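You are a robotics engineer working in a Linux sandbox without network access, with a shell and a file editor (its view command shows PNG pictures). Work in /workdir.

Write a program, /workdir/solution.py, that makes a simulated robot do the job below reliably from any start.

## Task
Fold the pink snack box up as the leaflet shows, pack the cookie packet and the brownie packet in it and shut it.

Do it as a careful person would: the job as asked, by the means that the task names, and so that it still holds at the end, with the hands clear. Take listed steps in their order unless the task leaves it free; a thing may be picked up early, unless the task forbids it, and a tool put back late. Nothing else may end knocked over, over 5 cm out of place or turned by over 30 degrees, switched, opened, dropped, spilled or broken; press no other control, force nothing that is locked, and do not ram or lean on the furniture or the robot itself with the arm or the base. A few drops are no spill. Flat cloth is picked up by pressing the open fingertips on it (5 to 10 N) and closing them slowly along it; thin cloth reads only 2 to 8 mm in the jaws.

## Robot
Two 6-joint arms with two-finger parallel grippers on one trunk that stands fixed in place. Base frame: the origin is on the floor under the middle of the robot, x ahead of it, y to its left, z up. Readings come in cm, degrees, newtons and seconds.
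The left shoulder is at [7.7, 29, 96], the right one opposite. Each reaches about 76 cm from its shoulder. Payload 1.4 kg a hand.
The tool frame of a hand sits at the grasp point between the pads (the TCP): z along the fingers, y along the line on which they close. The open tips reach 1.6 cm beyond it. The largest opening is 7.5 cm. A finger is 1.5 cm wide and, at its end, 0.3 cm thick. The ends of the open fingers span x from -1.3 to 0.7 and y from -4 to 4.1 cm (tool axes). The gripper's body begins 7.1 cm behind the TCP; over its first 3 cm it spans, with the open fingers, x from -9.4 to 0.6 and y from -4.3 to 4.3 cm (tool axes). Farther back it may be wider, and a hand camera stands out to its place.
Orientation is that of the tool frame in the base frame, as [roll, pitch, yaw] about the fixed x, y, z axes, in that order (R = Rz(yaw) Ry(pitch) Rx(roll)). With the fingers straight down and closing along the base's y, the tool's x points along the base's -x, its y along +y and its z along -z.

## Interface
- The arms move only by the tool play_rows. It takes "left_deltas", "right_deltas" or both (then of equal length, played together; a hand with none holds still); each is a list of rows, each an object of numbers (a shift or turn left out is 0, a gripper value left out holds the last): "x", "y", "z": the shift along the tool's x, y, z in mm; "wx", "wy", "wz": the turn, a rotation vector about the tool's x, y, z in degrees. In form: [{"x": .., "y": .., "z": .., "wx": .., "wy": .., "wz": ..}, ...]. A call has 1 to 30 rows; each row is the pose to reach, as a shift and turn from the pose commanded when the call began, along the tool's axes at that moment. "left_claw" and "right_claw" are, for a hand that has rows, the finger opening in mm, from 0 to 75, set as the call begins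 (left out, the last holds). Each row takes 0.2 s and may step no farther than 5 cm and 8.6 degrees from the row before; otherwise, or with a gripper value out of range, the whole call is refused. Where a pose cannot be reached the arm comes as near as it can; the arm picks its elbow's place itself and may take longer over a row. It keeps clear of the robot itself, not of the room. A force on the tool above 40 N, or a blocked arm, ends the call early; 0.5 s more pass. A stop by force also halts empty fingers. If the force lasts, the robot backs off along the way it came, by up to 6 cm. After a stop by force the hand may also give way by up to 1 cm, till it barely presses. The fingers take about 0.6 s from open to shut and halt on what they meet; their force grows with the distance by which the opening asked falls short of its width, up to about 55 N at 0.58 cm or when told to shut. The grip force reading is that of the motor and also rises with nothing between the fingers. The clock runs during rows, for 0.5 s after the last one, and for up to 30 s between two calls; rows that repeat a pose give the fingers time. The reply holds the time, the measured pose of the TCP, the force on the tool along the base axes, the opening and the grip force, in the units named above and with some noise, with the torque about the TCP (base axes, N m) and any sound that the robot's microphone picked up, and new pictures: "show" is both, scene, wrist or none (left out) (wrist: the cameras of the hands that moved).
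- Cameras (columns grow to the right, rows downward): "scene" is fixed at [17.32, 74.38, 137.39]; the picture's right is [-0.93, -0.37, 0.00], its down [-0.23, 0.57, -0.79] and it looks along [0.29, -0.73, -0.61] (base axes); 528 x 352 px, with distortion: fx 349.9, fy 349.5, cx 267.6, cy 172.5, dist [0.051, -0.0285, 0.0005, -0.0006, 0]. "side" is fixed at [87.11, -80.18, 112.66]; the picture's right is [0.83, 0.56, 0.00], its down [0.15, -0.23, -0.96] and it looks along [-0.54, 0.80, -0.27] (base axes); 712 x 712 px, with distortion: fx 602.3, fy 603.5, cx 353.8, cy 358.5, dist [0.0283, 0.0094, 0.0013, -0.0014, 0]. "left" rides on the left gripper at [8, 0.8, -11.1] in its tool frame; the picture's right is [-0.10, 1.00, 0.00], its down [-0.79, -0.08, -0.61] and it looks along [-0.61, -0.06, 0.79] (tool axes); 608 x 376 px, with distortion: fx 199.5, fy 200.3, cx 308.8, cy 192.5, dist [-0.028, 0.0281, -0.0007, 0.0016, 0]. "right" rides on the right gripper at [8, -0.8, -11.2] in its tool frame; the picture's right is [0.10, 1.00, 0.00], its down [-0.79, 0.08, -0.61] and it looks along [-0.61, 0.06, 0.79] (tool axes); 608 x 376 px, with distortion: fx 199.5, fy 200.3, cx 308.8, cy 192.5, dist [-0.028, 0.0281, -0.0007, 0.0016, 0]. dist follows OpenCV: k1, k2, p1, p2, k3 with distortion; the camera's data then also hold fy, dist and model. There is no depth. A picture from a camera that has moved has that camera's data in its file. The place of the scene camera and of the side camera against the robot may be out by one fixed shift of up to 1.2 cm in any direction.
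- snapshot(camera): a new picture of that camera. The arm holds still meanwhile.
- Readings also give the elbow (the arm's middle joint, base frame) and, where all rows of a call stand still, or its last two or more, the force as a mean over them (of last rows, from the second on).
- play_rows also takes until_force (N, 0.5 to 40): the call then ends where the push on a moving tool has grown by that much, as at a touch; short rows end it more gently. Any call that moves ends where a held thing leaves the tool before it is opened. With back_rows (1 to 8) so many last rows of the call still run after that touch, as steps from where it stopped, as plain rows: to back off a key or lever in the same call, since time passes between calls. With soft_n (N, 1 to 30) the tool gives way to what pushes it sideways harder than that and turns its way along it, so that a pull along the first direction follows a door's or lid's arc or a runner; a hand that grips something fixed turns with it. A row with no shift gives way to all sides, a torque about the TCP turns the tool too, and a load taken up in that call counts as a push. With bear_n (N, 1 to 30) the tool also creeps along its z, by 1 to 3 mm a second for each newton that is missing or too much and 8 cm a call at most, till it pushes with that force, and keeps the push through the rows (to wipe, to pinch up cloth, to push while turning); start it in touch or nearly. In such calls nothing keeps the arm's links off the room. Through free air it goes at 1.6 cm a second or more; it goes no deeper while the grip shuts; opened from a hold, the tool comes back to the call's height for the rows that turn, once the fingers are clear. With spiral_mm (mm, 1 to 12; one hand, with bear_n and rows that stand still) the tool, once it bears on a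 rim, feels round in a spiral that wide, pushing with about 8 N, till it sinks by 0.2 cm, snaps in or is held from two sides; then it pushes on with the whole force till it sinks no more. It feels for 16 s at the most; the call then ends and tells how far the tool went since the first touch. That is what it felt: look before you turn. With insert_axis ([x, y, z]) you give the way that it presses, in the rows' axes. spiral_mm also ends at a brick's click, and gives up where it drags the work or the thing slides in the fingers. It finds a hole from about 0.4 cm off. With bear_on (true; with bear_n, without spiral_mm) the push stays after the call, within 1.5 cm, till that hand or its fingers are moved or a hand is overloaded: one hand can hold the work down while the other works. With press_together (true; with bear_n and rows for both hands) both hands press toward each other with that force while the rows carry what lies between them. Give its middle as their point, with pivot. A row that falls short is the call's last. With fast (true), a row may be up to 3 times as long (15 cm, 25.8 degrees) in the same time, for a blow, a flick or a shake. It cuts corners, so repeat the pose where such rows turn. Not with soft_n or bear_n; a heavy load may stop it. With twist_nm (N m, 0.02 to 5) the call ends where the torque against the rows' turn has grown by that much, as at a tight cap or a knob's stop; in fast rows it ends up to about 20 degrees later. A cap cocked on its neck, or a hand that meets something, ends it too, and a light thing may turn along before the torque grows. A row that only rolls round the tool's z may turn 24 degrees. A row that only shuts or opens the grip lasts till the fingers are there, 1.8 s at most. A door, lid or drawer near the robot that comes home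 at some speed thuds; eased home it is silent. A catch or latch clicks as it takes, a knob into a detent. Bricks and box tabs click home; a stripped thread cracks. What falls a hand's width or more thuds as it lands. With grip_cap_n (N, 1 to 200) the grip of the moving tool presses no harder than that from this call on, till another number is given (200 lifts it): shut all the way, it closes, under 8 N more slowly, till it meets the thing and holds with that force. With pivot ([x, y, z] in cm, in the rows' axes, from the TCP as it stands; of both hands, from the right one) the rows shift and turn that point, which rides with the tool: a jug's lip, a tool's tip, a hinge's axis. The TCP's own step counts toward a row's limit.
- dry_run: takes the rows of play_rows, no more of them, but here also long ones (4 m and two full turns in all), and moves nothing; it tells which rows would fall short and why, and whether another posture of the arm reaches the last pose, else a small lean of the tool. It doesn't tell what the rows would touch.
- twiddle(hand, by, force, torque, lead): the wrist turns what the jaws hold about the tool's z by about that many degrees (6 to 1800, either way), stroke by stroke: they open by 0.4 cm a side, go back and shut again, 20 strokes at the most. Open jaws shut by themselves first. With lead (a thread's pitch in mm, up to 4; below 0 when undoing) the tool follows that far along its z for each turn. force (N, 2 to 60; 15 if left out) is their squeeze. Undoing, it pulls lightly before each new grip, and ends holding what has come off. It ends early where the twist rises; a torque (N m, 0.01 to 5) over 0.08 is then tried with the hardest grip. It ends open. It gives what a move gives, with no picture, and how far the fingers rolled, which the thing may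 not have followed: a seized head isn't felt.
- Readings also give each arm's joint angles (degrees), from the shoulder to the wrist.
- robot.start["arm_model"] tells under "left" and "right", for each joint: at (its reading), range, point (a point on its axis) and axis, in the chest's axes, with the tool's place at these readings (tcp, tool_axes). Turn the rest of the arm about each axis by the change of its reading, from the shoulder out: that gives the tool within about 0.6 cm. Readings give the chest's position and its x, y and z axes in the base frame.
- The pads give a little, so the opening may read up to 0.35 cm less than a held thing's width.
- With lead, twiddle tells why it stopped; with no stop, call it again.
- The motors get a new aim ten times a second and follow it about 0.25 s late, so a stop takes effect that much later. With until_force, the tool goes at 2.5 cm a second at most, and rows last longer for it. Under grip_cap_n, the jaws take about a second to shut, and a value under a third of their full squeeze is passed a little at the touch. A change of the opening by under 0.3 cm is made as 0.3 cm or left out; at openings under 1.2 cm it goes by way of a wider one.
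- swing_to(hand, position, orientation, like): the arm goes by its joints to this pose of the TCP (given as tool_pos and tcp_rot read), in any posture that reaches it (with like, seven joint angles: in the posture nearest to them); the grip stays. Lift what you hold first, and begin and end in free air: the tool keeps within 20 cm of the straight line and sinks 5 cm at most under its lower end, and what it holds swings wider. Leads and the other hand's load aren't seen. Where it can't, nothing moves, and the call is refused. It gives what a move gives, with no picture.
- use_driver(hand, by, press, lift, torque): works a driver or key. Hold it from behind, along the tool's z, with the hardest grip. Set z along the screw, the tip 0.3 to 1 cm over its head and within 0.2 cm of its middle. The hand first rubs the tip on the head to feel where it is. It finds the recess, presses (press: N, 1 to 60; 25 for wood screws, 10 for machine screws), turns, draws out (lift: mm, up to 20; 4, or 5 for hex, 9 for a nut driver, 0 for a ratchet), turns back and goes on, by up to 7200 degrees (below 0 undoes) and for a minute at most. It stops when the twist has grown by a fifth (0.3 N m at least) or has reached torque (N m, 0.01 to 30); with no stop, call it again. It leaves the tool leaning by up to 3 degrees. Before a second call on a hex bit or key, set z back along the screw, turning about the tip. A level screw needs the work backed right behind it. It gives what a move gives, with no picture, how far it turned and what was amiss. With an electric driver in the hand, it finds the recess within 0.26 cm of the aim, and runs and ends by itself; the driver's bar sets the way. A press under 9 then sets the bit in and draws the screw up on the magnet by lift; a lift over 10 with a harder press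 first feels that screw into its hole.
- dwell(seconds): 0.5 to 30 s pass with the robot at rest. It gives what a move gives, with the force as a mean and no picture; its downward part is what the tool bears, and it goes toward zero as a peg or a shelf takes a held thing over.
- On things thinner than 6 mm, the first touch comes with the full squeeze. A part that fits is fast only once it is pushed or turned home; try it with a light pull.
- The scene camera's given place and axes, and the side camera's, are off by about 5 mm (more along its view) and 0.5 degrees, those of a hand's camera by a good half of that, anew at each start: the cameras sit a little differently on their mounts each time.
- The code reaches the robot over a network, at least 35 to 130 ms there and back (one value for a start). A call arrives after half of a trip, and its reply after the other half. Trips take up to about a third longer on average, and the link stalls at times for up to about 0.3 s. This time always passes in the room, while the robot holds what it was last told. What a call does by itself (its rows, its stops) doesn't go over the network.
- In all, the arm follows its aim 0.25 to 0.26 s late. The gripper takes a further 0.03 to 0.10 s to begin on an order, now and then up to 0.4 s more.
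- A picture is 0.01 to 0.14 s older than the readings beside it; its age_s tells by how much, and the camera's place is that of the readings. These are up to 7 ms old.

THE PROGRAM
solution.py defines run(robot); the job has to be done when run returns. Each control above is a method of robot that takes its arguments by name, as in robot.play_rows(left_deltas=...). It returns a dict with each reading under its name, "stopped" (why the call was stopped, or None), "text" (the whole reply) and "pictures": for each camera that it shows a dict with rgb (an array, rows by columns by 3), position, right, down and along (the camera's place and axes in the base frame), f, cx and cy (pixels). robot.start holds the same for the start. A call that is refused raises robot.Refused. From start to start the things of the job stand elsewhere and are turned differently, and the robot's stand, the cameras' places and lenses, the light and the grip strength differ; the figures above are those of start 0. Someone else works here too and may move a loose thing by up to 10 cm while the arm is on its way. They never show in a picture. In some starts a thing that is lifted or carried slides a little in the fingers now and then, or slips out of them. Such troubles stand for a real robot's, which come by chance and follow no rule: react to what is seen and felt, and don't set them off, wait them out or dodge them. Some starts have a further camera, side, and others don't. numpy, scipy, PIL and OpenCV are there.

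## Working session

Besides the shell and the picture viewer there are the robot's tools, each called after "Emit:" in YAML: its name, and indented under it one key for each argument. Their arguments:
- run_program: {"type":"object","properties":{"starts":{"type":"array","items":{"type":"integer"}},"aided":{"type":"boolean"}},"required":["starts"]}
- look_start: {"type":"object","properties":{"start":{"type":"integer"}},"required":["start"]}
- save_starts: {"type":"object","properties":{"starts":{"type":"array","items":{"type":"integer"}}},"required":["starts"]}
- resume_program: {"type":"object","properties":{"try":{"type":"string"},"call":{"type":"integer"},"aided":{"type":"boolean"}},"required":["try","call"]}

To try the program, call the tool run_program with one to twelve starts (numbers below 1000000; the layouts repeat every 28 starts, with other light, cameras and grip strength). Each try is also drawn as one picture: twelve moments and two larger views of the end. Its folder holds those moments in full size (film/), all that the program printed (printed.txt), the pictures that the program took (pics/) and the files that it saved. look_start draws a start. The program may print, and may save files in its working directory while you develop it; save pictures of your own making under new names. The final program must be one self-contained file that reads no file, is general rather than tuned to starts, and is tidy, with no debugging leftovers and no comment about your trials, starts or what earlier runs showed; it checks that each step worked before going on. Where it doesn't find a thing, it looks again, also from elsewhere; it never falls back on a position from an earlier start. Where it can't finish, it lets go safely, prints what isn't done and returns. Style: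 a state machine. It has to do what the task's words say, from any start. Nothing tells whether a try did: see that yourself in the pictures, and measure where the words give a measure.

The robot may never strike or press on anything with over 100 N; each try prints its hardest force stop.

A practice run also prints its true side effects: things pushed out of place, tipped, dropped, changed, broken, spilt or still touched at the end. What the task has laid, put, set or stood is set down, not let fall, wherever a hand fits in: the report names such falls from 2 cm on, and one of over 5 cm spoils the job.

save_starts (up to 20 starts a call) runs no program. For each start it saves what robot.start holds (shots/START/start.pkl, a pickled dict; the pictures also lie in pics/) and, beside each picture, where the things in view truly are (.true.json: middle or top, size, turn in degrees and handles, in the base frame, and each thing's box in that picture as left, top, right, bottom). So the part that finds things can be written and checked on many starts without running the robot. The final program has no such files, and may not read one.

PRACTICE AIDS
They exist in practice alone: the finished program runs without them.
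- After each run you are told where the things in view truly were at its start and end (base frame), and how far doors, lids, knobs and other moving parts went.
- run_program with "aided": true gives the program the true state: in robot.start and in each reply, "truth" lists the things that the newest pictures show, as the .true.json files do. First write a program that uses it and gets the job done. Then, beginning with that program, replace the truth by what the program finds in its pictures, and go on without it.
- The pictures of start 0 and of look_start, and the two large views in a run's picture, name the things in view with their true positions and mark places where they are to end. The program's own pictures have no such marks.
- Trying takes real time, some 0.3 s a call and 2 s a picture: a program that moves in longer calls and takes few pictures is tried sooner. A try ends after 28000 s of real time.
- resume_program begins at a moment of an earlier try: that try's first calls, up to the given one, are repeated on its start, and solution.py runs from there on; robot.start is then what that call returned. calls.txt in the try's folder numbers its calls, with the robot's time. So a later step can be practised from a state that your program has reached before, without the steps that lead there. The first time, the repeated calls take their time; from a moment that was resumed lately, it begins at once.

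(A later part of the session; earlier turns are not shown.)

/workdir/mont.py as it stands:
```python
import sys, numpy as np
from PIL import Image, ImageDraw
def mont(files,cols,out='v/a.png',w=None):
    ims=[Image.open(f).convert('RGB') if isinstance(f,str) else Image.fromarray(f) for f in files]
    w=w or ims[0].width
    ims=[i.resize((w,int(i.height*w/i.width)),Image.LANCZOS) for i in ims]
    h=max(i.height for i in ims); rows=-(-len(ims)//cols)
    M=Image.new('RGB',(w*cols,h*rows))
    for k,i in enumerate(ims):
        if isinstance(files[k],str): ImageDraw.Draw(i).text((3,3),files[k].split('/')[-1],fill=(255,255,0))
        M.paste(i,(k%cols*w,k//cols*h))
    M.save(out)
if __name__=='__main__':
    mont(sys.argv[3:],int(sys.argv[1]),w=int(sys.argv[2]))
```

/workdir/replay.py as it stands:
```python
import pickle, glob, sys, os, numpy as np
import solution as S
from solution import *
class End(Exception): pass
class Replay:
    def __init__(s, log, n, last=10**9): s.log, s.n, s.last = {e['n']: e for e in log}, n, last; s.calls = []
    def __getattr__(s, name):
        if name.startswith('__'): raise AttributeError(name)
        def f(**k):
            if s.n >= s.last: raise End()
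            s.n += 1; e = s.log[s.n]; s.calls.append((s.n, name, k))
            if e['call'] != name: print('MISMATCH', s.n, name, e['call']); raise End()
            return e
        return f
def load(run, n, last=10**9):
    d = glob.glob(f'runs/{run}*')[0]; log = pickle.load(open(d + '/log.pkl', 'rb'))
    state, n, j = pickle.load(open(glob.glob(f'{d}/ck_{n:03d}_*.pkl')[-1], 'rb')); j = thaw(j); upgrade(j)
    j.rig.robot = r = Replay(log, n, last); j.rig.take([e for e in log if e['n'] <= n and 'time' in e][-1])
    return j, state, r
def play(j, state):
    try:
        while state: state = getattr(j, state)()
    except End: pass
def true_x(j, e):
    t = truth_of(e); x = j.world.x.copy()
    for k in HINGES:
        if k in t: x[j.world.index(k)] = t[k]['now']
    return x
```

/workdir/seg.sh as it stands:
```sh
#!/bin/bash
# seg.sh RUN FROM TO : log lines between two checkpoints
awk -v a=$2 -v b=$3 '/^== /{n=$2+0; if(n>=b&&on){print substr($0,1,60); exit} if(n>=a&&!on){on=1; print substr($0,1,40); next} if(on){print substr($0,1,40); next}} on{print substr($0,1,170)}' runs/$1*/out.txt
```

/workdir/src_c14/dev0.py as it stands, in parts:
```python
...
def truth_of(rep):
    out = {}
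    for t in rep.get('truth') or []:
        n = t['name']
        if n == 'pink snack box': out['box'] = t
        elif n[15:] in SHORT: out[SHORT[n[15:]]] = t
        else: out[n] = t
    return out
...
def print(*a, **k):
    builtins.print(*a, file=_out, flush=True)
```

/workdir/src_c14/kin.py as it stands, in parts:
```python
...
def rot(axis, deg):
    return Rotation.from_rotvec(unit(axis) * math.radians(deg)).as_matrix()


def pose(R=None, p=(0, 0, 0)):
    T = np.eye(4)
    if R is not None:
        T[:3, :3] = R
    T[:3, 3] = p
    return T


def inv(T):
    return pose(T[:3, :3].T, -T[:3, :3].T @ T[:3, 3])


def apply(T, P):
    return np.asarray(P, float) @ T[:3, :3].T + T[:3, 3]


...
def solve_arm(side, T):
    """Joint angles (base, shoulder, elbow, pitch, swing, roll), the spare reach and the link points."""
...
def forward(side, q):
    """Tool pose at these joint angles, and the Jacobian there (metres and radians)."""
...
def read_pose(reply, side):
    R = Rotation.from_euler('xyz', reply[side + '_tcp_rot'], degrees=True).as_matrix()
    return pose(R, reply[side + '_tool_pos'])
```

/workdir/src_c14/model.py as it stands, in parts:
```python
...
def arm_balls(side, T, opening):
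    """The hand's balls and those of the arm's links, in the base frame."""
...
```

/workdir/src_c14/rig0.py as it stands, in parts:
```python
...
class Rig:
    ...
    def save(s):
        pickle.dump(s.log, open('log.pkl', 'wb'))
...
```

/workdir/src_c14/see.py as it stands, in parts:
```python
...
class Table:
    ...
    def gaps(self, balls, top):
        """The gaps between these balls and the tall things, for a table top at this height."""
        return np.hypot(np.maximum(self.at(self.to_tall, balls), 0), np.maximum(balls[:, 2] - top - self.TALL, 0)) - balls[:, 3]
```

```bash
cd /workdir; cat fake.py; python3 - <<'E'
import pickle, solution as S
log=pickle.load(open('runs/038_start68/log.pkl','rb')); last={}
for e in log:
    for t in e.get('truth') or []:
        if 'gift' in t['name'] or 'leaf' in t['name']:
            k=(tuple(t['centre']),round(t['yaw']))
            if last.get(t['name'])!=k: print(e['n'],t['name'],k,t['size']); last[t['name']]=k
E
grep "^==" runs/038_start68/out.txt | cut -c1-40 | head -30 | paste - - -
```

```text
# kinematic stand-in: checks that a program runs and that its poses are reachable
import pickle, sys, json, numpy as np, os
os.environ.setdefault('ST', sys.argv[1])
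import solution as S
from scipy.spatial.transform import Rotation
RIG=[]
_init=S.Rig.__init__
def init(s,r): _init(s,r); RIG.append(s)
S.Rig.__init__=init
class Fake:
    class Refused(Exception): pass
    def __init__(s,st):
        s.start=pickle.load(open(f'shots/{st}/start.pkl','rb'))
        s.start['truth']=json.load(open(f'shots/{st}/pics/000_scene.true.json'))['things']
        s.r=dict(s.start); s.T={h:S.read_pose(s.r,h) for h in S.BASE}; s.t=0; s.n=0
        s.lens={h:S.inv(s.T[h])@S.View(h,s.r['pictures'][h]).given for h in S.BASE}
    def rep(s):
        for h,T in s.T.items(): s.r[h+'_tool_pos']=T[:3,3].tolist(); s.r[h+'_tcp_rot']=Rotation.from_matrix(T[:3,:3]).as_euler('xyz',degrees=True).tolist()
        s.r['time']=s.t; s.n+=1; return dict(s.r)
    def play_rows(s,**k):
        P={}
        for h in S.BASE:
            if h+'_deltas' in k:
                P[h]=[s.T[h]@S.pose(S.from_turn([r['wx'],r['wy'],r['wz']]),np.array([r['x'],r['y'],r['z']])/10) for r in k[h+'_deltas']]
                w=min(P[h],key=lambda T:S.slack(h,T))
                if S.slack(h,w)<2: print('call',s.n+1,h,'slack',round(S.slack(h,w),1),S.solve_arm(h,w)[0].round())
                s.T[h]=P[h][-1]; n=len(P[h])
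            if h+'_claw' in k: s.r[h+'_gripper_width']=max(k[h+'_claw']/10, 5.0 if k.get('grip_cap_n')==S.SNACK_GRIP else 0.5 if k.get('grip_cap_n')==20 else 0.2)
        s.r['text']='click click' if k.get('grip_cap_n')==6 else ''
        g=99;lo=99;sh=99;pk=99
        for i in range(n):
            a,b=(S.arm_balls(h,P[h][i] if h in P else s.T[h],s.r[h+'_gripper_width']) for h in S.BASE)
            g=min(g,(np.linalg.norm(a[:,None,:3]-b[None,:,:3],axis=-1)-a[:,3:]-b[:,3]).min())
            th=RIG[-1].things if RIG else []
            if len(th): pk=min(pk,(S.cdist(np.vstack([a,b])[:,:3],th[:,:3])-th[:,3]-np.vstack([a,b])[:,3:]).min())
            c=np.vstack([a[48:-8],b[48:-8]]); lo=min(lo,(c[:,2]-c[:,3]-76).min())
            sh=min(sh,(np.hypot(np.maximum(c[:,0]-14,0),np.maximum(c[:,2]-89.5,0))-c[:,3]).min())
        if g<1 or lo<0.5 or sh<1.5 or pk<0.7: print('call',s.n+1,'arms gap %.1f table %.1f shelf %.1f packets %.1f'%(g,lo,sh,pk))
        s.t+=0.2*n+0.6; return s.rep()
    def swing_to(s,hand,position,orientation):
        s.T[hand]=S.pose(Rotation.from_euler('xyz',orientation,degrees=True).as_matrix(),position); return s.rep()
    def snapshot(s,camera):
        p=dict(s.start['pictures'][camera]); p['rgb']=p['rgb']*0; s.t+=0.2
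        if camera in S.BASE:
            C=s.T[camera]@s.lens[camera]; p.update(position=C[:3,3],right=C[:3,0],down=C[:3,1],along=C[:3,2])
        s.n+=1; return dict(pictures={camera:p},text='',stopped=None,truth=s.start['truth'])
    def dwell(s,seconds): s.t+=seconds; return s.rep()
S.Arm.give=lambda *a:0
S.Arm.lag=lambda *a:np.zeros(6)
def touch(self,side,step,way=None): self.move({side:step}); return 0.0
S.Rig.touch=touch
S.Rig.look=lambda g,*c,**k:({'share':1.0,'seen':np.full(17,30.),'agreed':np.full(17,30.)},[g.view(x) for x in c])
S.Job.spot=lambda *a:True
import glob
EDGES=[26,30,30,26,31,31,26,26,36,25,21,24,26,37,33,25,26,26,26,26,24,22,23,32,26,32,31,29]
def things(st): return {t['name']:t for f in glob.glob(f'shots/{st}/pics/*.true.json') for t in json.load(open(f))['things']}
def map_table(j):
    st=int(os.environ['ST'])%28; t=things(st); e=EDGES[st]
    j.snacks={n:S.pose(S.rot(S.UP,t[n+' packet']['yaw']),t[n+' packet']['centre']) for n in S.SNACKS}; j.mind_snacks()
    V=j.sights[:3]
    for v in V[:]:
        fit=j.world.fit([v],12)
        if fit['share']>0.7: j.world.accept(fit,[v])
        else: V.remove(v)
    a,b=(T[:3,3] for T in j.snacks.values())
    tb=j.rig.table=S.Table(j.world,V,S.pose(S.rot(S.UP,S.azimuth(b-a)),(a+b)/2)); print('edge seen',tb.edge,e); tb.edge=e; j.sights=[]
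    x,y=np.moveaxis(tb.CELLS,-1,0)
    tb.to_tall=tb.distances((tb.to_tall<0)&((y>22)&(y<62)|(x>e+43)&(y>-20)))
    if os.path.exists(f'fk/table{st}.pkl'): tb.edge,tb.to_tall=pickle.load(open(f'fk/table{st}.pkl','rb'))
    j.world.x[:36]=0; j.world.x[36]=76; b=t['pink snack box']; j.world.x[37:40]=(*b['centre'][:2],b['yaw'])
    return 'lift_ear'
S.Job.map_table=map_table
if __name__=="__main__":
    f=Fake(int(sys.argv[1])%28); S.run(f); print("time",round(f.t),"calls",f.n)
219 gift with a red bow ((64.3, 50.1, 85.9), -107) [14.0, 18.1, 7.1]
== 0 t0 c2 -> find_blank co=36.8,-6.4,77	== 0 t0 c4 -> calibrate co=36.8,-6.4,77.	== 17 t35 c8 -> map_table co=36.8,-6.4,7
== 19 t44 c16 -> lift_ear co=36.8,-6.4,7	== 41 t91 c24 -> place_blank efL=56 co=3	== 52 t113 c31 -> prop_lid efL=66 co=36.
== 62 t134 c36 -> raise_front F=-1 wR=1 	== 71 t173 c49 -> raise_back F=35 lid=1 	== 82 t213 c60 -> set_back F=35 B=60 lid
== 93 t272 c80 -> take_front lid=1 ebR=-	== 103 t289 c83 -> fold_ears F=89 B=84 e	== 120 t342 c100 -> hand_over F=89 B=74 
== 130 t355 c101 -> fold_ears F=87 B=74 	== 147 t412 c118 -> square_back F=87 B=6	== 151 t429 c122 -> fold_side F=87 B=86 
== 171 t474 c138 -> lock_side F=84 B=84 	== 180 t488 c138 -> fold_side F=86 B=88 	== 195 t513 c140 -> lock_side F=87 efR=9
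== 208 t536 c140 -> place_box F=89 efR=9	== 218 t551 c142 -> take_snack F=89 B=89	== 230 t569 c143 -> put_snack F=89 B=89 
== 242 t591 c147 -> take_snack F=89 B=89	== 247 t599 c149 -> take_snack F=89 B=89	== 258 t615 c150 -> put_snack B=89 lid=-
== 270 t638 c155 -> take_snack F=89 B=89	== 270 t638 c155 -> place_box F=89 B=89 	== 270 t638 c155 -> fold_wings F=89 B=89
== 291 t703 c162 -> crease_wings lid=1 e	== 309 t739 c171 -> fold_tuck B=90 ebR=9	== 328 t776 c180 -> lower_lid F=90 B=90 
```

```bash
cd /workdir; python3 - <<'E'
import json,glob
for f in glob.glob('shots/12/pics/*.true.json'):
    for t in json.load(open(f))['things']:
        if 'box' not in t['name']: print(f[-22:],t['name'],t.get('centre'),t.get('size'),t.get('yaw'))
E
ls runs/038_start68/film; cat runs/038_start68/printed.txt | tail -5; grep -E "way|room|crowded|plan |route" runs/038_start68/out.txt | cut -c1-170
```

```text
ics/000_side.true.json cookie packet [36.8, -6.4, 77.6] [5.2, 10.0, 2.1] -17.0
ics/000_side.true.json brownie packet [45.2, -9.0, 77.6] [5.2, 10.0, 2.1] -17.0
cs/000_scene.true.json cookie packet [36.8, -6.4, 77.6] [5.2, 10.0, 2.1] -17.0
cs/000_scene.true.json brownie packet [45.2, -9.0, 77.6] [5.2, 10.0, 2.1] -17.0
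cs/000_right.true.json cookie packet [36.8, -6.4, 77.6] [5.2, 10.0, 2.1] -17.0
cs/000_right.true.json brownie packet [45.2, -9.0, 77.6] [5.2, 10.0, 2.1] -17.0
ics/000_left.true.json cookie packet [36.8, -6.4, 77.6] [5.2, 10.0, 2.1] -17.0
ics/000_left.true.json brownie packet [45.2, -9.0, 77.6] [5.2, 10.0, 2.1] -17.0
00_0s.png
01_35s.png
02_64s.png
03_110s.png
04_144s.png
05_213s.png
06_276s.png
07_394s.png
08_494s.png
09_663s.png
10_779s.png
11_917s.png
way [  38.   28. -111.] -> [  38.   24. -108.] 11.8 8.1
 plan plan_grip l cost 1.3 worst 0/3 1.3 strain 0.0 ball 16 gap -0.4 ear_fL [ 25  41 109  53  63 -44]
way [  39.   25. -103.] -> [ 39.  14. -92.] 13.5 2.0
way [ 40.  14. -92.] -> [ 38.  15. -84.] 2.9 2.1
way [ 37.  15. -85.] -> [ 37.  15. -85.] -0.8 -0.8
 plan fold_wings r cost -4.7 worst 0/6 4.4 strain 4.1 ball 13 gap 0.1 wingR [61 68 30 81 32 87]
```

View /workdir/runs/038_start68/film.png

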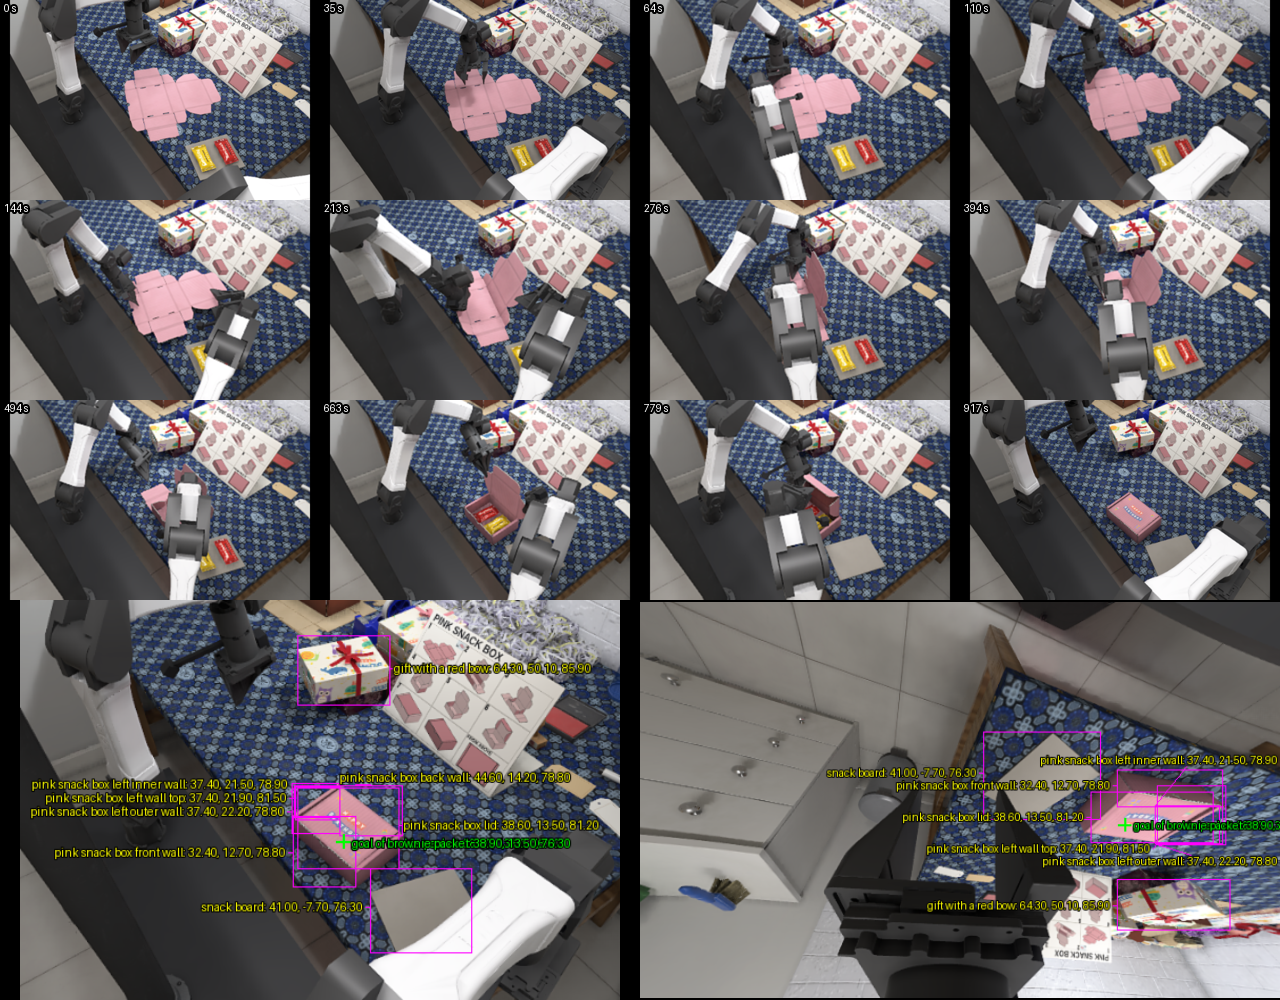

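```bash
cd /workdir; cat > t32.py <<'E'
import pickle, sys, numpy as np, solution as S, cv2
from PIL import Image
from replay import *
j,st,r=load('038_start68',103)
tb=j.rig.table; log=pickle.load(open('runs/038_start68/log.pkl','rb'))
im=np.zeros(tb.bare.shape+(3,),np.uint8); im[tb.bare]=(0,120,200); im[tb.to_board<0]=(0,200,0); im[tb.to_tall<0]=(220,0,0)
K=4; im=cv2.resize(im[::-1,::-1],None,fx=K,fy=K,interpolation=0)
px=lambda P:np.round(np.c_[(69.5-P[:,1])*K,(99.5-P[:,0])*K]).astype(np.int32)
cv2.polylines(im,[px(S.apply(S.pose(S.rot(S.UP,-107),(64.3,50.1,0)),[(-7,-9,0),(7,-9,0),(7,9,0),(-7,9,0)]))],True,(255,255,0))
for e in log:
    if 93<=e['n']<=135 and 'left_tool_pos' in e:
        q=S.solve_arm('left',S.read_pose(e,'left'))[0]+j.world.x[0:6]; b=S.arm_balls('left',S.forward('left',q)[0],e['left_gripper_width'])
        g=tb.gaps(b,76); i=g.argmin(); print(e['n'],e['call'][:5],round(e['time']),i,b[i].round(1),g[i].round(1),np.round(e['left_contact_force']))
        for x in b[b[:,2]-b[:,3]<92]: cv2.circle(im,tuple(px(x[None])[0].tolist()),int(x[3]*K),(255,255,255))
Image.fromarray(im).save('v/a.png')
E
python3 t32.py
```

```text
93 dwell 272 73 [50.9 46.7 99.6  3.8] 5.8 [-1.  1. 17.]
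94 play_ 276 73 [50.9 46.7 99.6  3.8] 5.8 [ 0.  2. 16.]
96 play_ 279 73 [50.9 46.7 99.6  3.8] 5.8 [-1.  1. 17.]
97 play_ 281 73 [51.  46.7 99.5  3.8] 5.8 [ 0.  1. 16.]
98 play_ 283 73 [51.  46.7 99.5  3.8] 5.8 [ 1.  1. 15.]
99 play_ 284 73 [51.  46.7 99.5  3.8] 5.8 [ 1.  1. 16.]
100 play_ 286 73 [ 51.   46.2 102.7   3.8] 6.3 [ 0. -1. -1.]
103 dwell 289 73 [ 51.   46.2 102.7   3.8] 6.3 [ 1. -0. -2.]
104 play_ 298 60 [58.8 42.9 88.4  1.6] 2.4 [-0. -1.  1.]
106 play_ 300 73 [54.7 46.6 99.5  3.8] 2.2 [0. 1. 1.]
107 play_ 305 60 [45.8 40.5 83.2  1.6] 14.8 [ 2.  2. -2.]
108 dwell 310 60 [45.8 40.5 83.2  1.6] 14.8 [ 2.  2. -2.]
109 play_ 312 60 [47.9 46.  82.1  1.6] 11.1 [-4. -2.  1.]
110 play_ 316 71 [ 49.3  39.4 101.5   1.7] 12.3 [ 0. -0. -2.]
112 play_ 326 60 [45.5 47.5 89.4  1.6] 13.4 [ 0. -0.  1.]
114 play_ 328 60 [45.2 44.8 85.1  1.6] 14.0 [-0.  0.  1.]
115 play_ 331 73 [45.9 43.4 97.4  3.8] 11.5 [ 2.  1. -1.]
116 dwell 336 73 [46.  43.3 97.4  3.8] 11.4 [ 1.  0. -2.]
117 play_ 338 60 [46.6 43.2 85.2  1.6] 13.1 [ 3.  1. -2.]
118 play_ 340 60 [48.2 46.7 93.7  1.6] 10.8 [ 0.  0. -1.]
120 dwell 342 60 [48.2 46.7 93.7  1.6] 10.8 [ 1.  1. -1.]
121 play_ 344 73 [ 40.3  49.1 102.6   3.8] 16.5 [ 4.  2. -1.]
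123 play_ 346 73 [ 39.9  47.5 100.9   3.8] 16.9 [-1.  0.  1.]
124 play_ 348 73 [39.2 46.1 99.1  3.8] 17.6 [ 0.  8. 10.]
125 play_ 349 73 [39.4 45.7 99.1  3.8] 17.4 [-1.  6. 12.]
127 play_ 351 73 [39.4 45.7 99.1  3.8] 17.4 [ 0.  6. 11.]
128 play_ 352 73 [39.3 45.7 99.   3.8] 17.5 [-1.  5. 11.]
129 play_ 354 73 [39.4 45.7 99.   3.8] 17.4 [-2.  5. 11.]
130 play_ 355 73 [39.4 45.7 98.9  3.8] 17.4 [-4.  3. 17.]
131 play_ 367 73 [39.4 45.8 98.9  3.8] 17.4 [-2.  3. 17.]
133 play_ 369 73 [39.4 45.8 98.9  3.8] 17.4 [-2.  4. 17.]
134 play_ 374 73 [39.4 45.8 98.8  3.8] 17.4 [-2.  4. 17.]
135 dwell 379 73 [39.4 45.8 98.8  3.8] 17.4 [-2.  3. 18.]
```

View /workdir/v/a.png

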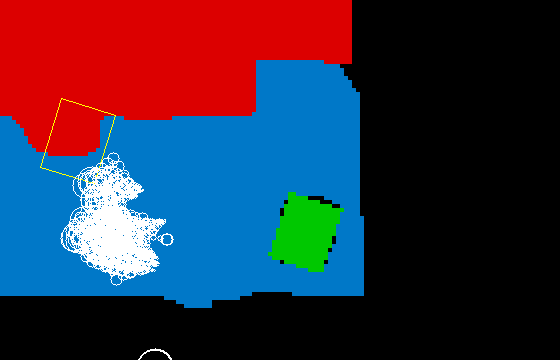

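```bash
cd /workdir; cat > t33.py <<'E'
import pickle, glob, numpy as np, solution as S, collections
G={'fing':range(0,48),'body':range(48,64),'w64':[64],'wrist':[65,66],'stalk':range(67,71),'cam':[71],'link':range(72,87)}
ok=collections.defaultdict(list); bad=[]
for d in sorted(glob.glob('runs/038_start*')):
    log=pickle.load(open(d+'/log.pkl','rb')); cks=sorted((int(f.split('ck_')[1][:3]),f.split('ck_')[1][4:-4]) for f in glob.glob(d+'/ck_*.pkl'))
    for e in log[1:]:
        if 'left_tool_pos' not in e: continue
        st=[s for n,s in cks if n<e['n']][-1]
        a,b=(S.arm_balls(h,e['cmd'][h] if 'meet' not in e['text'] and not e['stopped'] else S.read_pose(e,h),e[h+'_gripper_width']) for h in S.BASE)
        g=S.cdist(a[:,:3],b[:,:3])-a[:,3:]-b[:,3]; m={}
        for p in G:
            for q in G:
                k=tuple(sorted((p,q))); m[k]=min(m.get(k,99),g[np.ix_(G[p],G[q])].min())
        if 'meet' in e['text']: bad.append((d[14:],e['n'],st,' '.join(f'{k[0]}-{k[1]}:{v:.1f}' for k,v in sorted(m.items(),key=lambda t:t[1])[:5])))
        else:
            for k,v in m.items(): ok[k].append((round(v,1),d[14:],e['n'],st))
for k,v in ok.items():
    v.sort()
    if v[0][0]<9:
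        seen={}
        for x in v: seen.setdefault(x[3],x[0])
        print(k,[(s,g) for s,g in list(seen.items())[:5]])
for b in bad[:22]: print(*b)
E
python3 t33.py | cut -c1-200
```

```text
('fing', 'fing') [('hand_over', np.float64(0.1)), ('fold_tuck', np.float64(1.9)), ('fold_ears', np.float64(2.2)), ('find_blank', np.float64(3.3)), ('fold_side', np.float64(3.7))]
('body', 'fing') [('hand_over', np.float64(0.7)), ('fold_ears', np.float64(1.2)), ('', np.float64(2.2)), ('fold_tuck', np.float64(2.4)), ('fold_side', np.float64(3.0))]
('fing', 'w64') [('hand_over', np.float64(3.6)), ('lift_ear', np.float64(5.1)), ('fold_ears', np.float64(5.1)), ('', np.float64(5.1)), ('fold_tuck', np.float64(5.5))]
('fing', 'wrist') [('lift_ear', np.float64(5.1)), ('', np.float64(5.9)), ('hand_over', np.float64(6.1)), ('take_snack', np.float64(6.3)), ('fold_side', np.float64(6.9))]
('fing', 'stalk') [('finish', np.float64(2.7)), ('fold_ears', np.float64(5.8)), ('hand_over', np.float64(6.2)), ('', np.float64(6.4)), ('fold_tuck', np.float64(6.7))]
('cam', 'fing') [('finish', np.float64(1.7)), ('fold_tuck', np.float64(4.2)), ('hand_over', np.float64(4.3)), ('fold_ears', np.float64(4.4)), ('', np.float64(5.2))]
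('fing', 'link') [('take_snack', np.float64(6.3)), ('', np.float64(6.4)), ('lift_ear', np.float64(6.9)), ('take_front', np.float64(7.5)), ('fold_wings', np.float64(8.0))]
('body', 'body') [('hand_over', np.float64(0.4)), ('fold_ears', np.float64(1.7)), ('', np.float64(2.3)), ('fold_side', np.float64(2.8)), ('fold_tuck', np.float64(3.3))]
('body', 'w64') [('hand_over', np.float64(3.6)), ('', np.float64(4.6)), ('fold_ears', np.float64(4.8)), ('fold_side', np.float64(5.4)), ('fold_tuck', np.float64(6.1))]
('body', 'wrist') [('', np.float64(5.0)), ('take_snack', np.float64(5.2)), ('lift_ear', np.float64(5.6)), ('hand_over', np.float64(5.6)), ('fold_wings', np.float64(5.7))]
('body', 'stalk') [('finish', np.float64(2.8)), ('fold_ears', np.float64(4.1)), ('', np.float64(5.5)), ('hand_over', np.float64(6.1)), ('fold_side', np.float64(7.0))]
('body', 'cam') [('finish', np.float64(1.7)), ('fold_ears', np.float64(2.1)), ('hand_over', np.float64(3.9)), ('', np.float64(4.4)), ('fold_tuck', np.float64(4.8))]
('body', 'link') [('take_snack', np.float64(4.9)), ('', np.float64(5.5)), ('fold_wings', np.float64(5.7)), ('lift_ear', np.float64(6.2)), ('take_front', np.float64(6.3))]
('w64', 'w64') [('hand_over', np.float64(6.8)), ('', np.float64(8.4)), ('fold_ears', np.float64(8.5)), ('fold_side', np.float64(8.8)), ('fold_tuck', np.float64(9.1))]
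('w64', 'wrist') [('lift_ear', np.float64(7.7)), ('fold_side', np.float64(8.3)), ('hand_over', np.float64(8.6)), ('', np.float64(8.7)), ('take_snack', np.float64(8.9))]
('stalk', 'w64') [('finish', np.float64(6.8)), ('fold_ears', np.float64(7.9)), ('', np.float64(7.9)), ('hand_over', np.float64(9.0)), ('fold_side', np.float64(10.1))]
('cam', 'w64') [('finish', np.float64(5.2)), ('fold_ears', np.float64(5.7)), ('hand_over', np.float64(6.7)), ('', np.float64(6.9)), ('fold_tuck', np.float64(7.9))]
('link', 'w64') [('lift_ear', np.float64(7.5)), ('fold_side', np.float64(8.6)), ('take_snack', np.float64(8.7)), ('', np.float64(8.7)), ('fold_wings', np.float64(9.5))]
('wrist', 'wrist') [('fold_side', np.float64(8.2)), ('', np.float64(8.6)), ('lift_ear', np.float64(8.8)), ('hand_over', np.float64(10.2)), ('take_snack', np.float64(10.3))]
('stalk', 'wrist') [('finish', np.float64(8.4)), ('', np.float64(8.6)), ('fold_ears', np.float64(9.4)), ('hand_over', np.float64(10.6)), ('lift_ear', np.float64(10.8))]
('cam', 'wrist') [('finish', np.float64(6.7)), ('fold_ears', np.float64(7.0)), ('', np.float64(7.2)), ('hand_over', np.float64(8.1)), ('fold_side', np.float64(8.6))]
('link', 'wrist') [('lift_ear', np.float64(7.9)), ('fold_side', np.float64(8.2)), ('', np.float64(8.4)), ('take_front', np.float64(9.0)), ('take_snack', np.float64(9.8))]
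('cam', 'link') [('lift_ear', np.float64(8.8)), ('', np.float64(9.2)), ('fold_side', np.float64(9.2)), ('set_back', np.float64(10.4)), ('fold_ears', np.float64(10.8))]
('link', 'link') [('', np.float64(8.0)), ('fold_side', np.float64(8.6)), ('lift_ear', np.float64(8.7)), ('take_front', np.float64(9.5)), ('take_snack', np.float64(10.0))]
56 278 take_snack body-wrist:6.6 body-link:6.7 body-w64:7.8 fing-wrist:8.1 body-fing:8.2
56 280 take_snack body-wrist:6.1 body-link:6.7 body-w64:8.0 fing-wrist:8.2 body-fing:8.6
58 281 take_snack body-wrist:6.4 body-link:7.0 body-fing:7.1 body-w64:7.2 body-body:7.7
58 307 fold_wings body-link:6.0 body-wrist:6.1 body-w64:6.7 body-fing:6.8 body-body:7.2
58 364 fold_wings body-wrist:5.9 body-link:6.5 body-w64:7.1 fing-wrist:7.2 body-fing:7.4
58 420 take_snack body-wrist:6.1 body-link:6.4 body-fing:7.1 fing-wrist:7.3 fing-w64:7.8
59 277 take_snack body-wrist:6.0 body-link:6.3 body-w64:6.9 body-fing:7.2 body-body:7.5
60 285 take_snack body-wrist:6.7 body-link:7.4 fing-wrist:8.0 body-fing:8.6 body-w64:8.9
63 318 take_snack body-wrist:6.5 body-link:6.7 body-fing:7.6 fing-wrist:7.7 fing-link:8.3
67 303 take_snack body-wrist:6.6 body-link:7.1 fing-wrist:8.0 body-fing:8.1 body-w64:8.6
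68 287 take_snack body-wrist:7.1 body-link:7.2 body-w64:8.3 body-fing:8.7 fing-wrist:8.7
70 279 take_snack body-wrist:5.9 body-link:5.9 fing-wrist:6.9 fing-link:7.4 body-fing:7.4
70 335 take_snack body-wrist:6.1 body-link:6.5 fing-wrist:7.5 body-w64:8.1 fing-w64:8.3
70 393 take_snack body-link:5.5 body-wrist:5.8 fing-wrist:6.9 fing-link:7.0 body-fing:7.5
73 282 take_snack body-wrist:5.7 body-link:5.7 fing-wrist:7.4 body-w64:7.5 fing-w64:7.9
79 283 take_snack body-link:6.0 body-wrist:6.3 body-fing:6.7 fing-wrist:7.4 fing-link:7.6
79 339 take_snack body-wrist:6.3 body-link:6.3 body-fing:7.0 fing-wrist:7.4 fing-link:7.8
```

```bash
cd /workdir; cat > t34.py <<'E'
import pickle, glob, sys, numpy as np, solution as S
for d in sorted(glob.glob(f'runs/{sys.argv[1]}_start*')):
    log=pickle.load(open(d+'/log.pkl','rb')); cks=sorted((int(f.split('/ck_')[1][:3]),f.split('/ck_')[1][4:-4]) for f in glob.glob(d+'/ck_*.pkl'))
    for want in ('fold_wings','tuck_in'):
        ns=[n for n,s in cks if s==want]
        if not ns: continue
        T={}
        for e in log:
            t=S.truth_of(e)
            if e['n']>ns[0]: break
            if 'box' in t:
                b=t['box']; B=S.pose(S.rot(S.UP,b['yaw']),(*b['centre'][:2],76))
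                for n in S.SNACKS:
                    p=t.get(n+' packet')
                    if p: T[n[:2]]=f"{S.apply(S.inv(B),p['centre']).round(1)} {(p['yaw']-b['yaw']+90)%180-90:.0f} t{p['tilt']}@{e['n']}"
            for k in ('wingL','wingR','tuck','lid'):
                if k in t: T[k]=round(t[k]['now'])
        print(d[9:],want,ns[0],*[f'{k}={v}' for k,v in T.items()])
E
python3 t34.py 038; ./seg.sh 038_start60 472 509
```

```text
start56 fold_wings 262 co=[3.5 0.3 1.3] 0 t0@262 br=[-3.7  0.9  1.3] 2 t0@262 wingL=0 lid=1 wingR=5 tuck=0
start56 tuck_in 369 co=[3.4 0.  1.3] -1 t0@369 br=[-3.9  0.5  1.3] 3 t0@369 wingL=103 lid=40 wingR=102 tuck=56
start58 fold_wings 262 co=[3.2 1.1 1.3] 0 t0@262 br=[-3.2  0.8  1.3] -2 t0@262 lid=0 wingL=-1 wingR=1 tuck=0
start59 fold_wings 260 co=[3.4 0.8 1.3] -4 t0@260 br=[-3.5  0.7  1.3] 7 t0@260 wingL=0 lid=0 wingR=1 tuck=-1
start59 tuck_in 333 co=[3.5 0.7 1.3] -3 t0@333 br=[-3.6  0.5  1.3] 9 t0@333 wingL=103 lid=42 wingR=99 tuck=56
start60 fold_wings 269 co=[3.3 0.9 1.3] 2 t0@269 br=[-3.1  1.   1.3] 1 t0@269 wingL=0 lid=0 wingR=1 tuck=-1
start60 tuck_in 484 co=[3.2 0.2 1.3] 2 t0@484 br=[-4.   0.1  1.3] -1 t0@484 wingL=103 lid=39 wingR=102 tuck=55
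start63 fold_wings 303 co=[3.6 0.6 1.3] 3 t0@303 br=[-3.7  0.7  1.3] 4 t0@303 wingL=0 lid=0 wingR=0 tuck=-1
start63 tuck_in 373 co=[3.4 0.5 1.3] 1 t0@373 br=[-3.9  0.6  1.3] 4 t0@373 wingL=103 lid=39 wingR=99 tuck=57
start67 fold_wings 287 co=[3.6 0.5 1.3] 1 t0@287 br=[-3.3  0.7  1.3] 0 t0@287 wingL=0 lid=0 wingR=0 tuck=-1
start67 tuck_in 361 co=[3.5 0.3 1.3] 1 t0@361 br=[-3.3  0.3  1.3] 2 t0@361 wingL=103 lid=40 wingR=98 tuck=55
start68 fold_wings 270 co=[3.3 0.5 1.3] -2 t0@270 br=[-3.4  0.6  1.3] -6 t0@270 wingL=0 wingR=0 lid=-1 tuck=0
start68 tuck_in 339 co=[3.3 0.3 1.3] -2 t0@339 br=[-3.5  0.2  1.3] -5 t0@339 wingL=103 wingR=99 lid=40 tuck=56
start70 fold_wings 262 co=[3.2 0.5 1.3] -2 t0@262 br=[-3.4  0.4  1.3] 5 t0@262 wingL=-1 lid=0 wingR=0 tuck=-1
start73 fold_wings 266 co=[3.5 0.5 1.3] 3 t0@266 br=[-3.5  0.5  1.3] 4 t0@266 wingL=0 lid=1 wingR=1 tuck=0
start73 tuck_in 400 co=[3.4 0.9 1.3] 0 t0@400 br=[-3.8  0.7  1.3] 5 t0@400 wingL=103 lid=42 wingR=102 tuck=58
start79 fold_wings 268 co=[3.7 0.9 1.3] 2 t0@268 br=[-3.2  0.9  1.3] -1 t0@268 wingL=0 lid=0 wingR=1 tuck=0
== 472 t1198 c346 -> lower_lid F=90 B=91
474 look  l 0.91 n164 d 0.6,-0.0,-0.0 wL=100/103 
477 press l -9.0,-2.0,5.4 F 1,0,-14 w 0.0 
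480 down r 4.3,-1.8,8.1 F -2,-1,-3 w 0.0 lid=73
481 off r 4.2,1.3,13.1 F -0,0,-0 w 0.0 lid=39
483 look  r 0.86 n144 d 0.6,0.2,0.8 lid=44/39 tuck=52/55 wL=100/103 
lid seen 44 52
== 484 t1258 c382 -> tuck_in F=90 B=91 l
lead [ 0.    0.53 -0.85] [1. 0. 0.] 0.5
486 look  r 0.71 n92 d 0.9,0.2,0.8 wL=100/103 
491 lead 44 52 r 0.5,-4.3,14.3 F -0,1,-0 w 3.4 B=90 lid=41 tuck=64 co=43.1,3.3,77.3,100 br=42.0,10.4,77.3,97 box=42.5,6.4,-82
492 lead 45 85 r 0.6,-4.2,12.7 F -0,3,-3 w 3.4 B=89 lid=46 tuck=86
493 lead 47 104 r 0.5,-3.8,11.8 F -0,4,-3 w 3.43 B=88 lid=49 tuck=104
494 lead 58 115 r 0.5,-4.6,9.1 F -0,4,-2 w 3.43 lid=63 tuck=116
495 lead 68 115 r 0.5,-4.9,7.3 F 0,4,-1 w 3.43 lid=72 tuck=117
496 lead 76 110 r 0.5,-5.1,5.8 F 0,4,-1 w 3.43 lid=80 tuck=115
497 lid 78 r 0.4,-1.7,8.3 F 0,-3,-1 w 5.51 F=88 lid=78 tuck=97
498 lid 85 r 0.3,-1.8,8.2 F -0,-1,-5 w 5.48 
499 lid 92 r 0.3,-1.8,8.0 F -0,2,-10 w 5.45 tuck=100
502 off r 0.9,-2.5,8.7 F -1,-1,1 w 5.54 lid=75 tuck=98
504 look  r 0.96 n150 d 0.7,0.2,0.6 lid=94/75 tuck=78/98 wL=100/103 
lid seen 94 78
== 505 t1323 c416 -> finish F=88 B=90 li
== 509 t1342 c417 -> None tuck=98 efR=90 ebR=90 oR=90 tR=85 
```

```bash
cd /workdir; grep -E "look|lid seen|lid 92|off r" runs/038_start73/out.txt | tail -22 | cut -c1-140; python3 mont.py 2 608 runs/038_start60/o504_right.jpg runs/038_start73/o420_right.jpg runs/038_start60/o474_left.jpg runs/038_start60/o483_right.jpg
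```

```text
399 look  r 0.85 n144 d 0.0,-0.2,-0.5 wR=106/102 
lid seen 47 56
402 look  r 0.72 n126 d 0.1,-0.1,-0.7 wR=106/102 
415 lid 92 r 0.2,-3.4,5.2 F 0,0,-6 w 5.55 lid=92 tuck=88
418 off r 0.3,-2.5,9.0 F 0,-0,0 w 5.54 
420 look  r 0.79 n82 d 0.1,0.1,-0.5 lid=82/92 tuck=91/88 wR=106 
lid seen 82 91
423 look  r 0.76 n141 d -0.0,0.0,-0.5 lid=83/92 tuck=115/88 wR=106/102 
436 lid 92 r 1.1,-4.0,5.2 F -0,3,-8 w 5.54 lid=92
439 off r 0.8,-2.7,8.7 F -0,0,1 w 5.54 
441 look  r 0.82 n85 d 0.1,0.1,-0.5 lid=83/92 tuck=92/88 wR=106 
lid seen 83 92
444 look  r 0.74 n106 d 0.0,0.1,-0.5 lid=83/92 tuck=92/88 wR=106/102 
455 lid 92 r 0.4,-1.7,8.5 F -1,3,-12 w 5.44 F=89 lid=92
458 off r 0.8,-2.5,8.9 F -1,-1,0 w 5.54 efL=91
460 look  r 0.82 n83 d 0.1,0.2,-0.7 lid=83/92 tuck=91/88 wR=106 
lid seen 83 91
463 look  r 0.76 n113 d 0.0,0.2,-0.8 lid=83/92 wR=106/102 
474 lid 92 r 0.5,-1.8,8.4 F -1,3,-12 w 5.43 lid=92
477 off r 0.4,-2.4,9.2 F -0,0,-0 w 5.52 F=89 br=40.4,8.5,77.3,109
479 look  r 0.95 n118 d -0.1,-0.0,-0.5 tuck=97/88 wR=106 
lid seen 92 97
```

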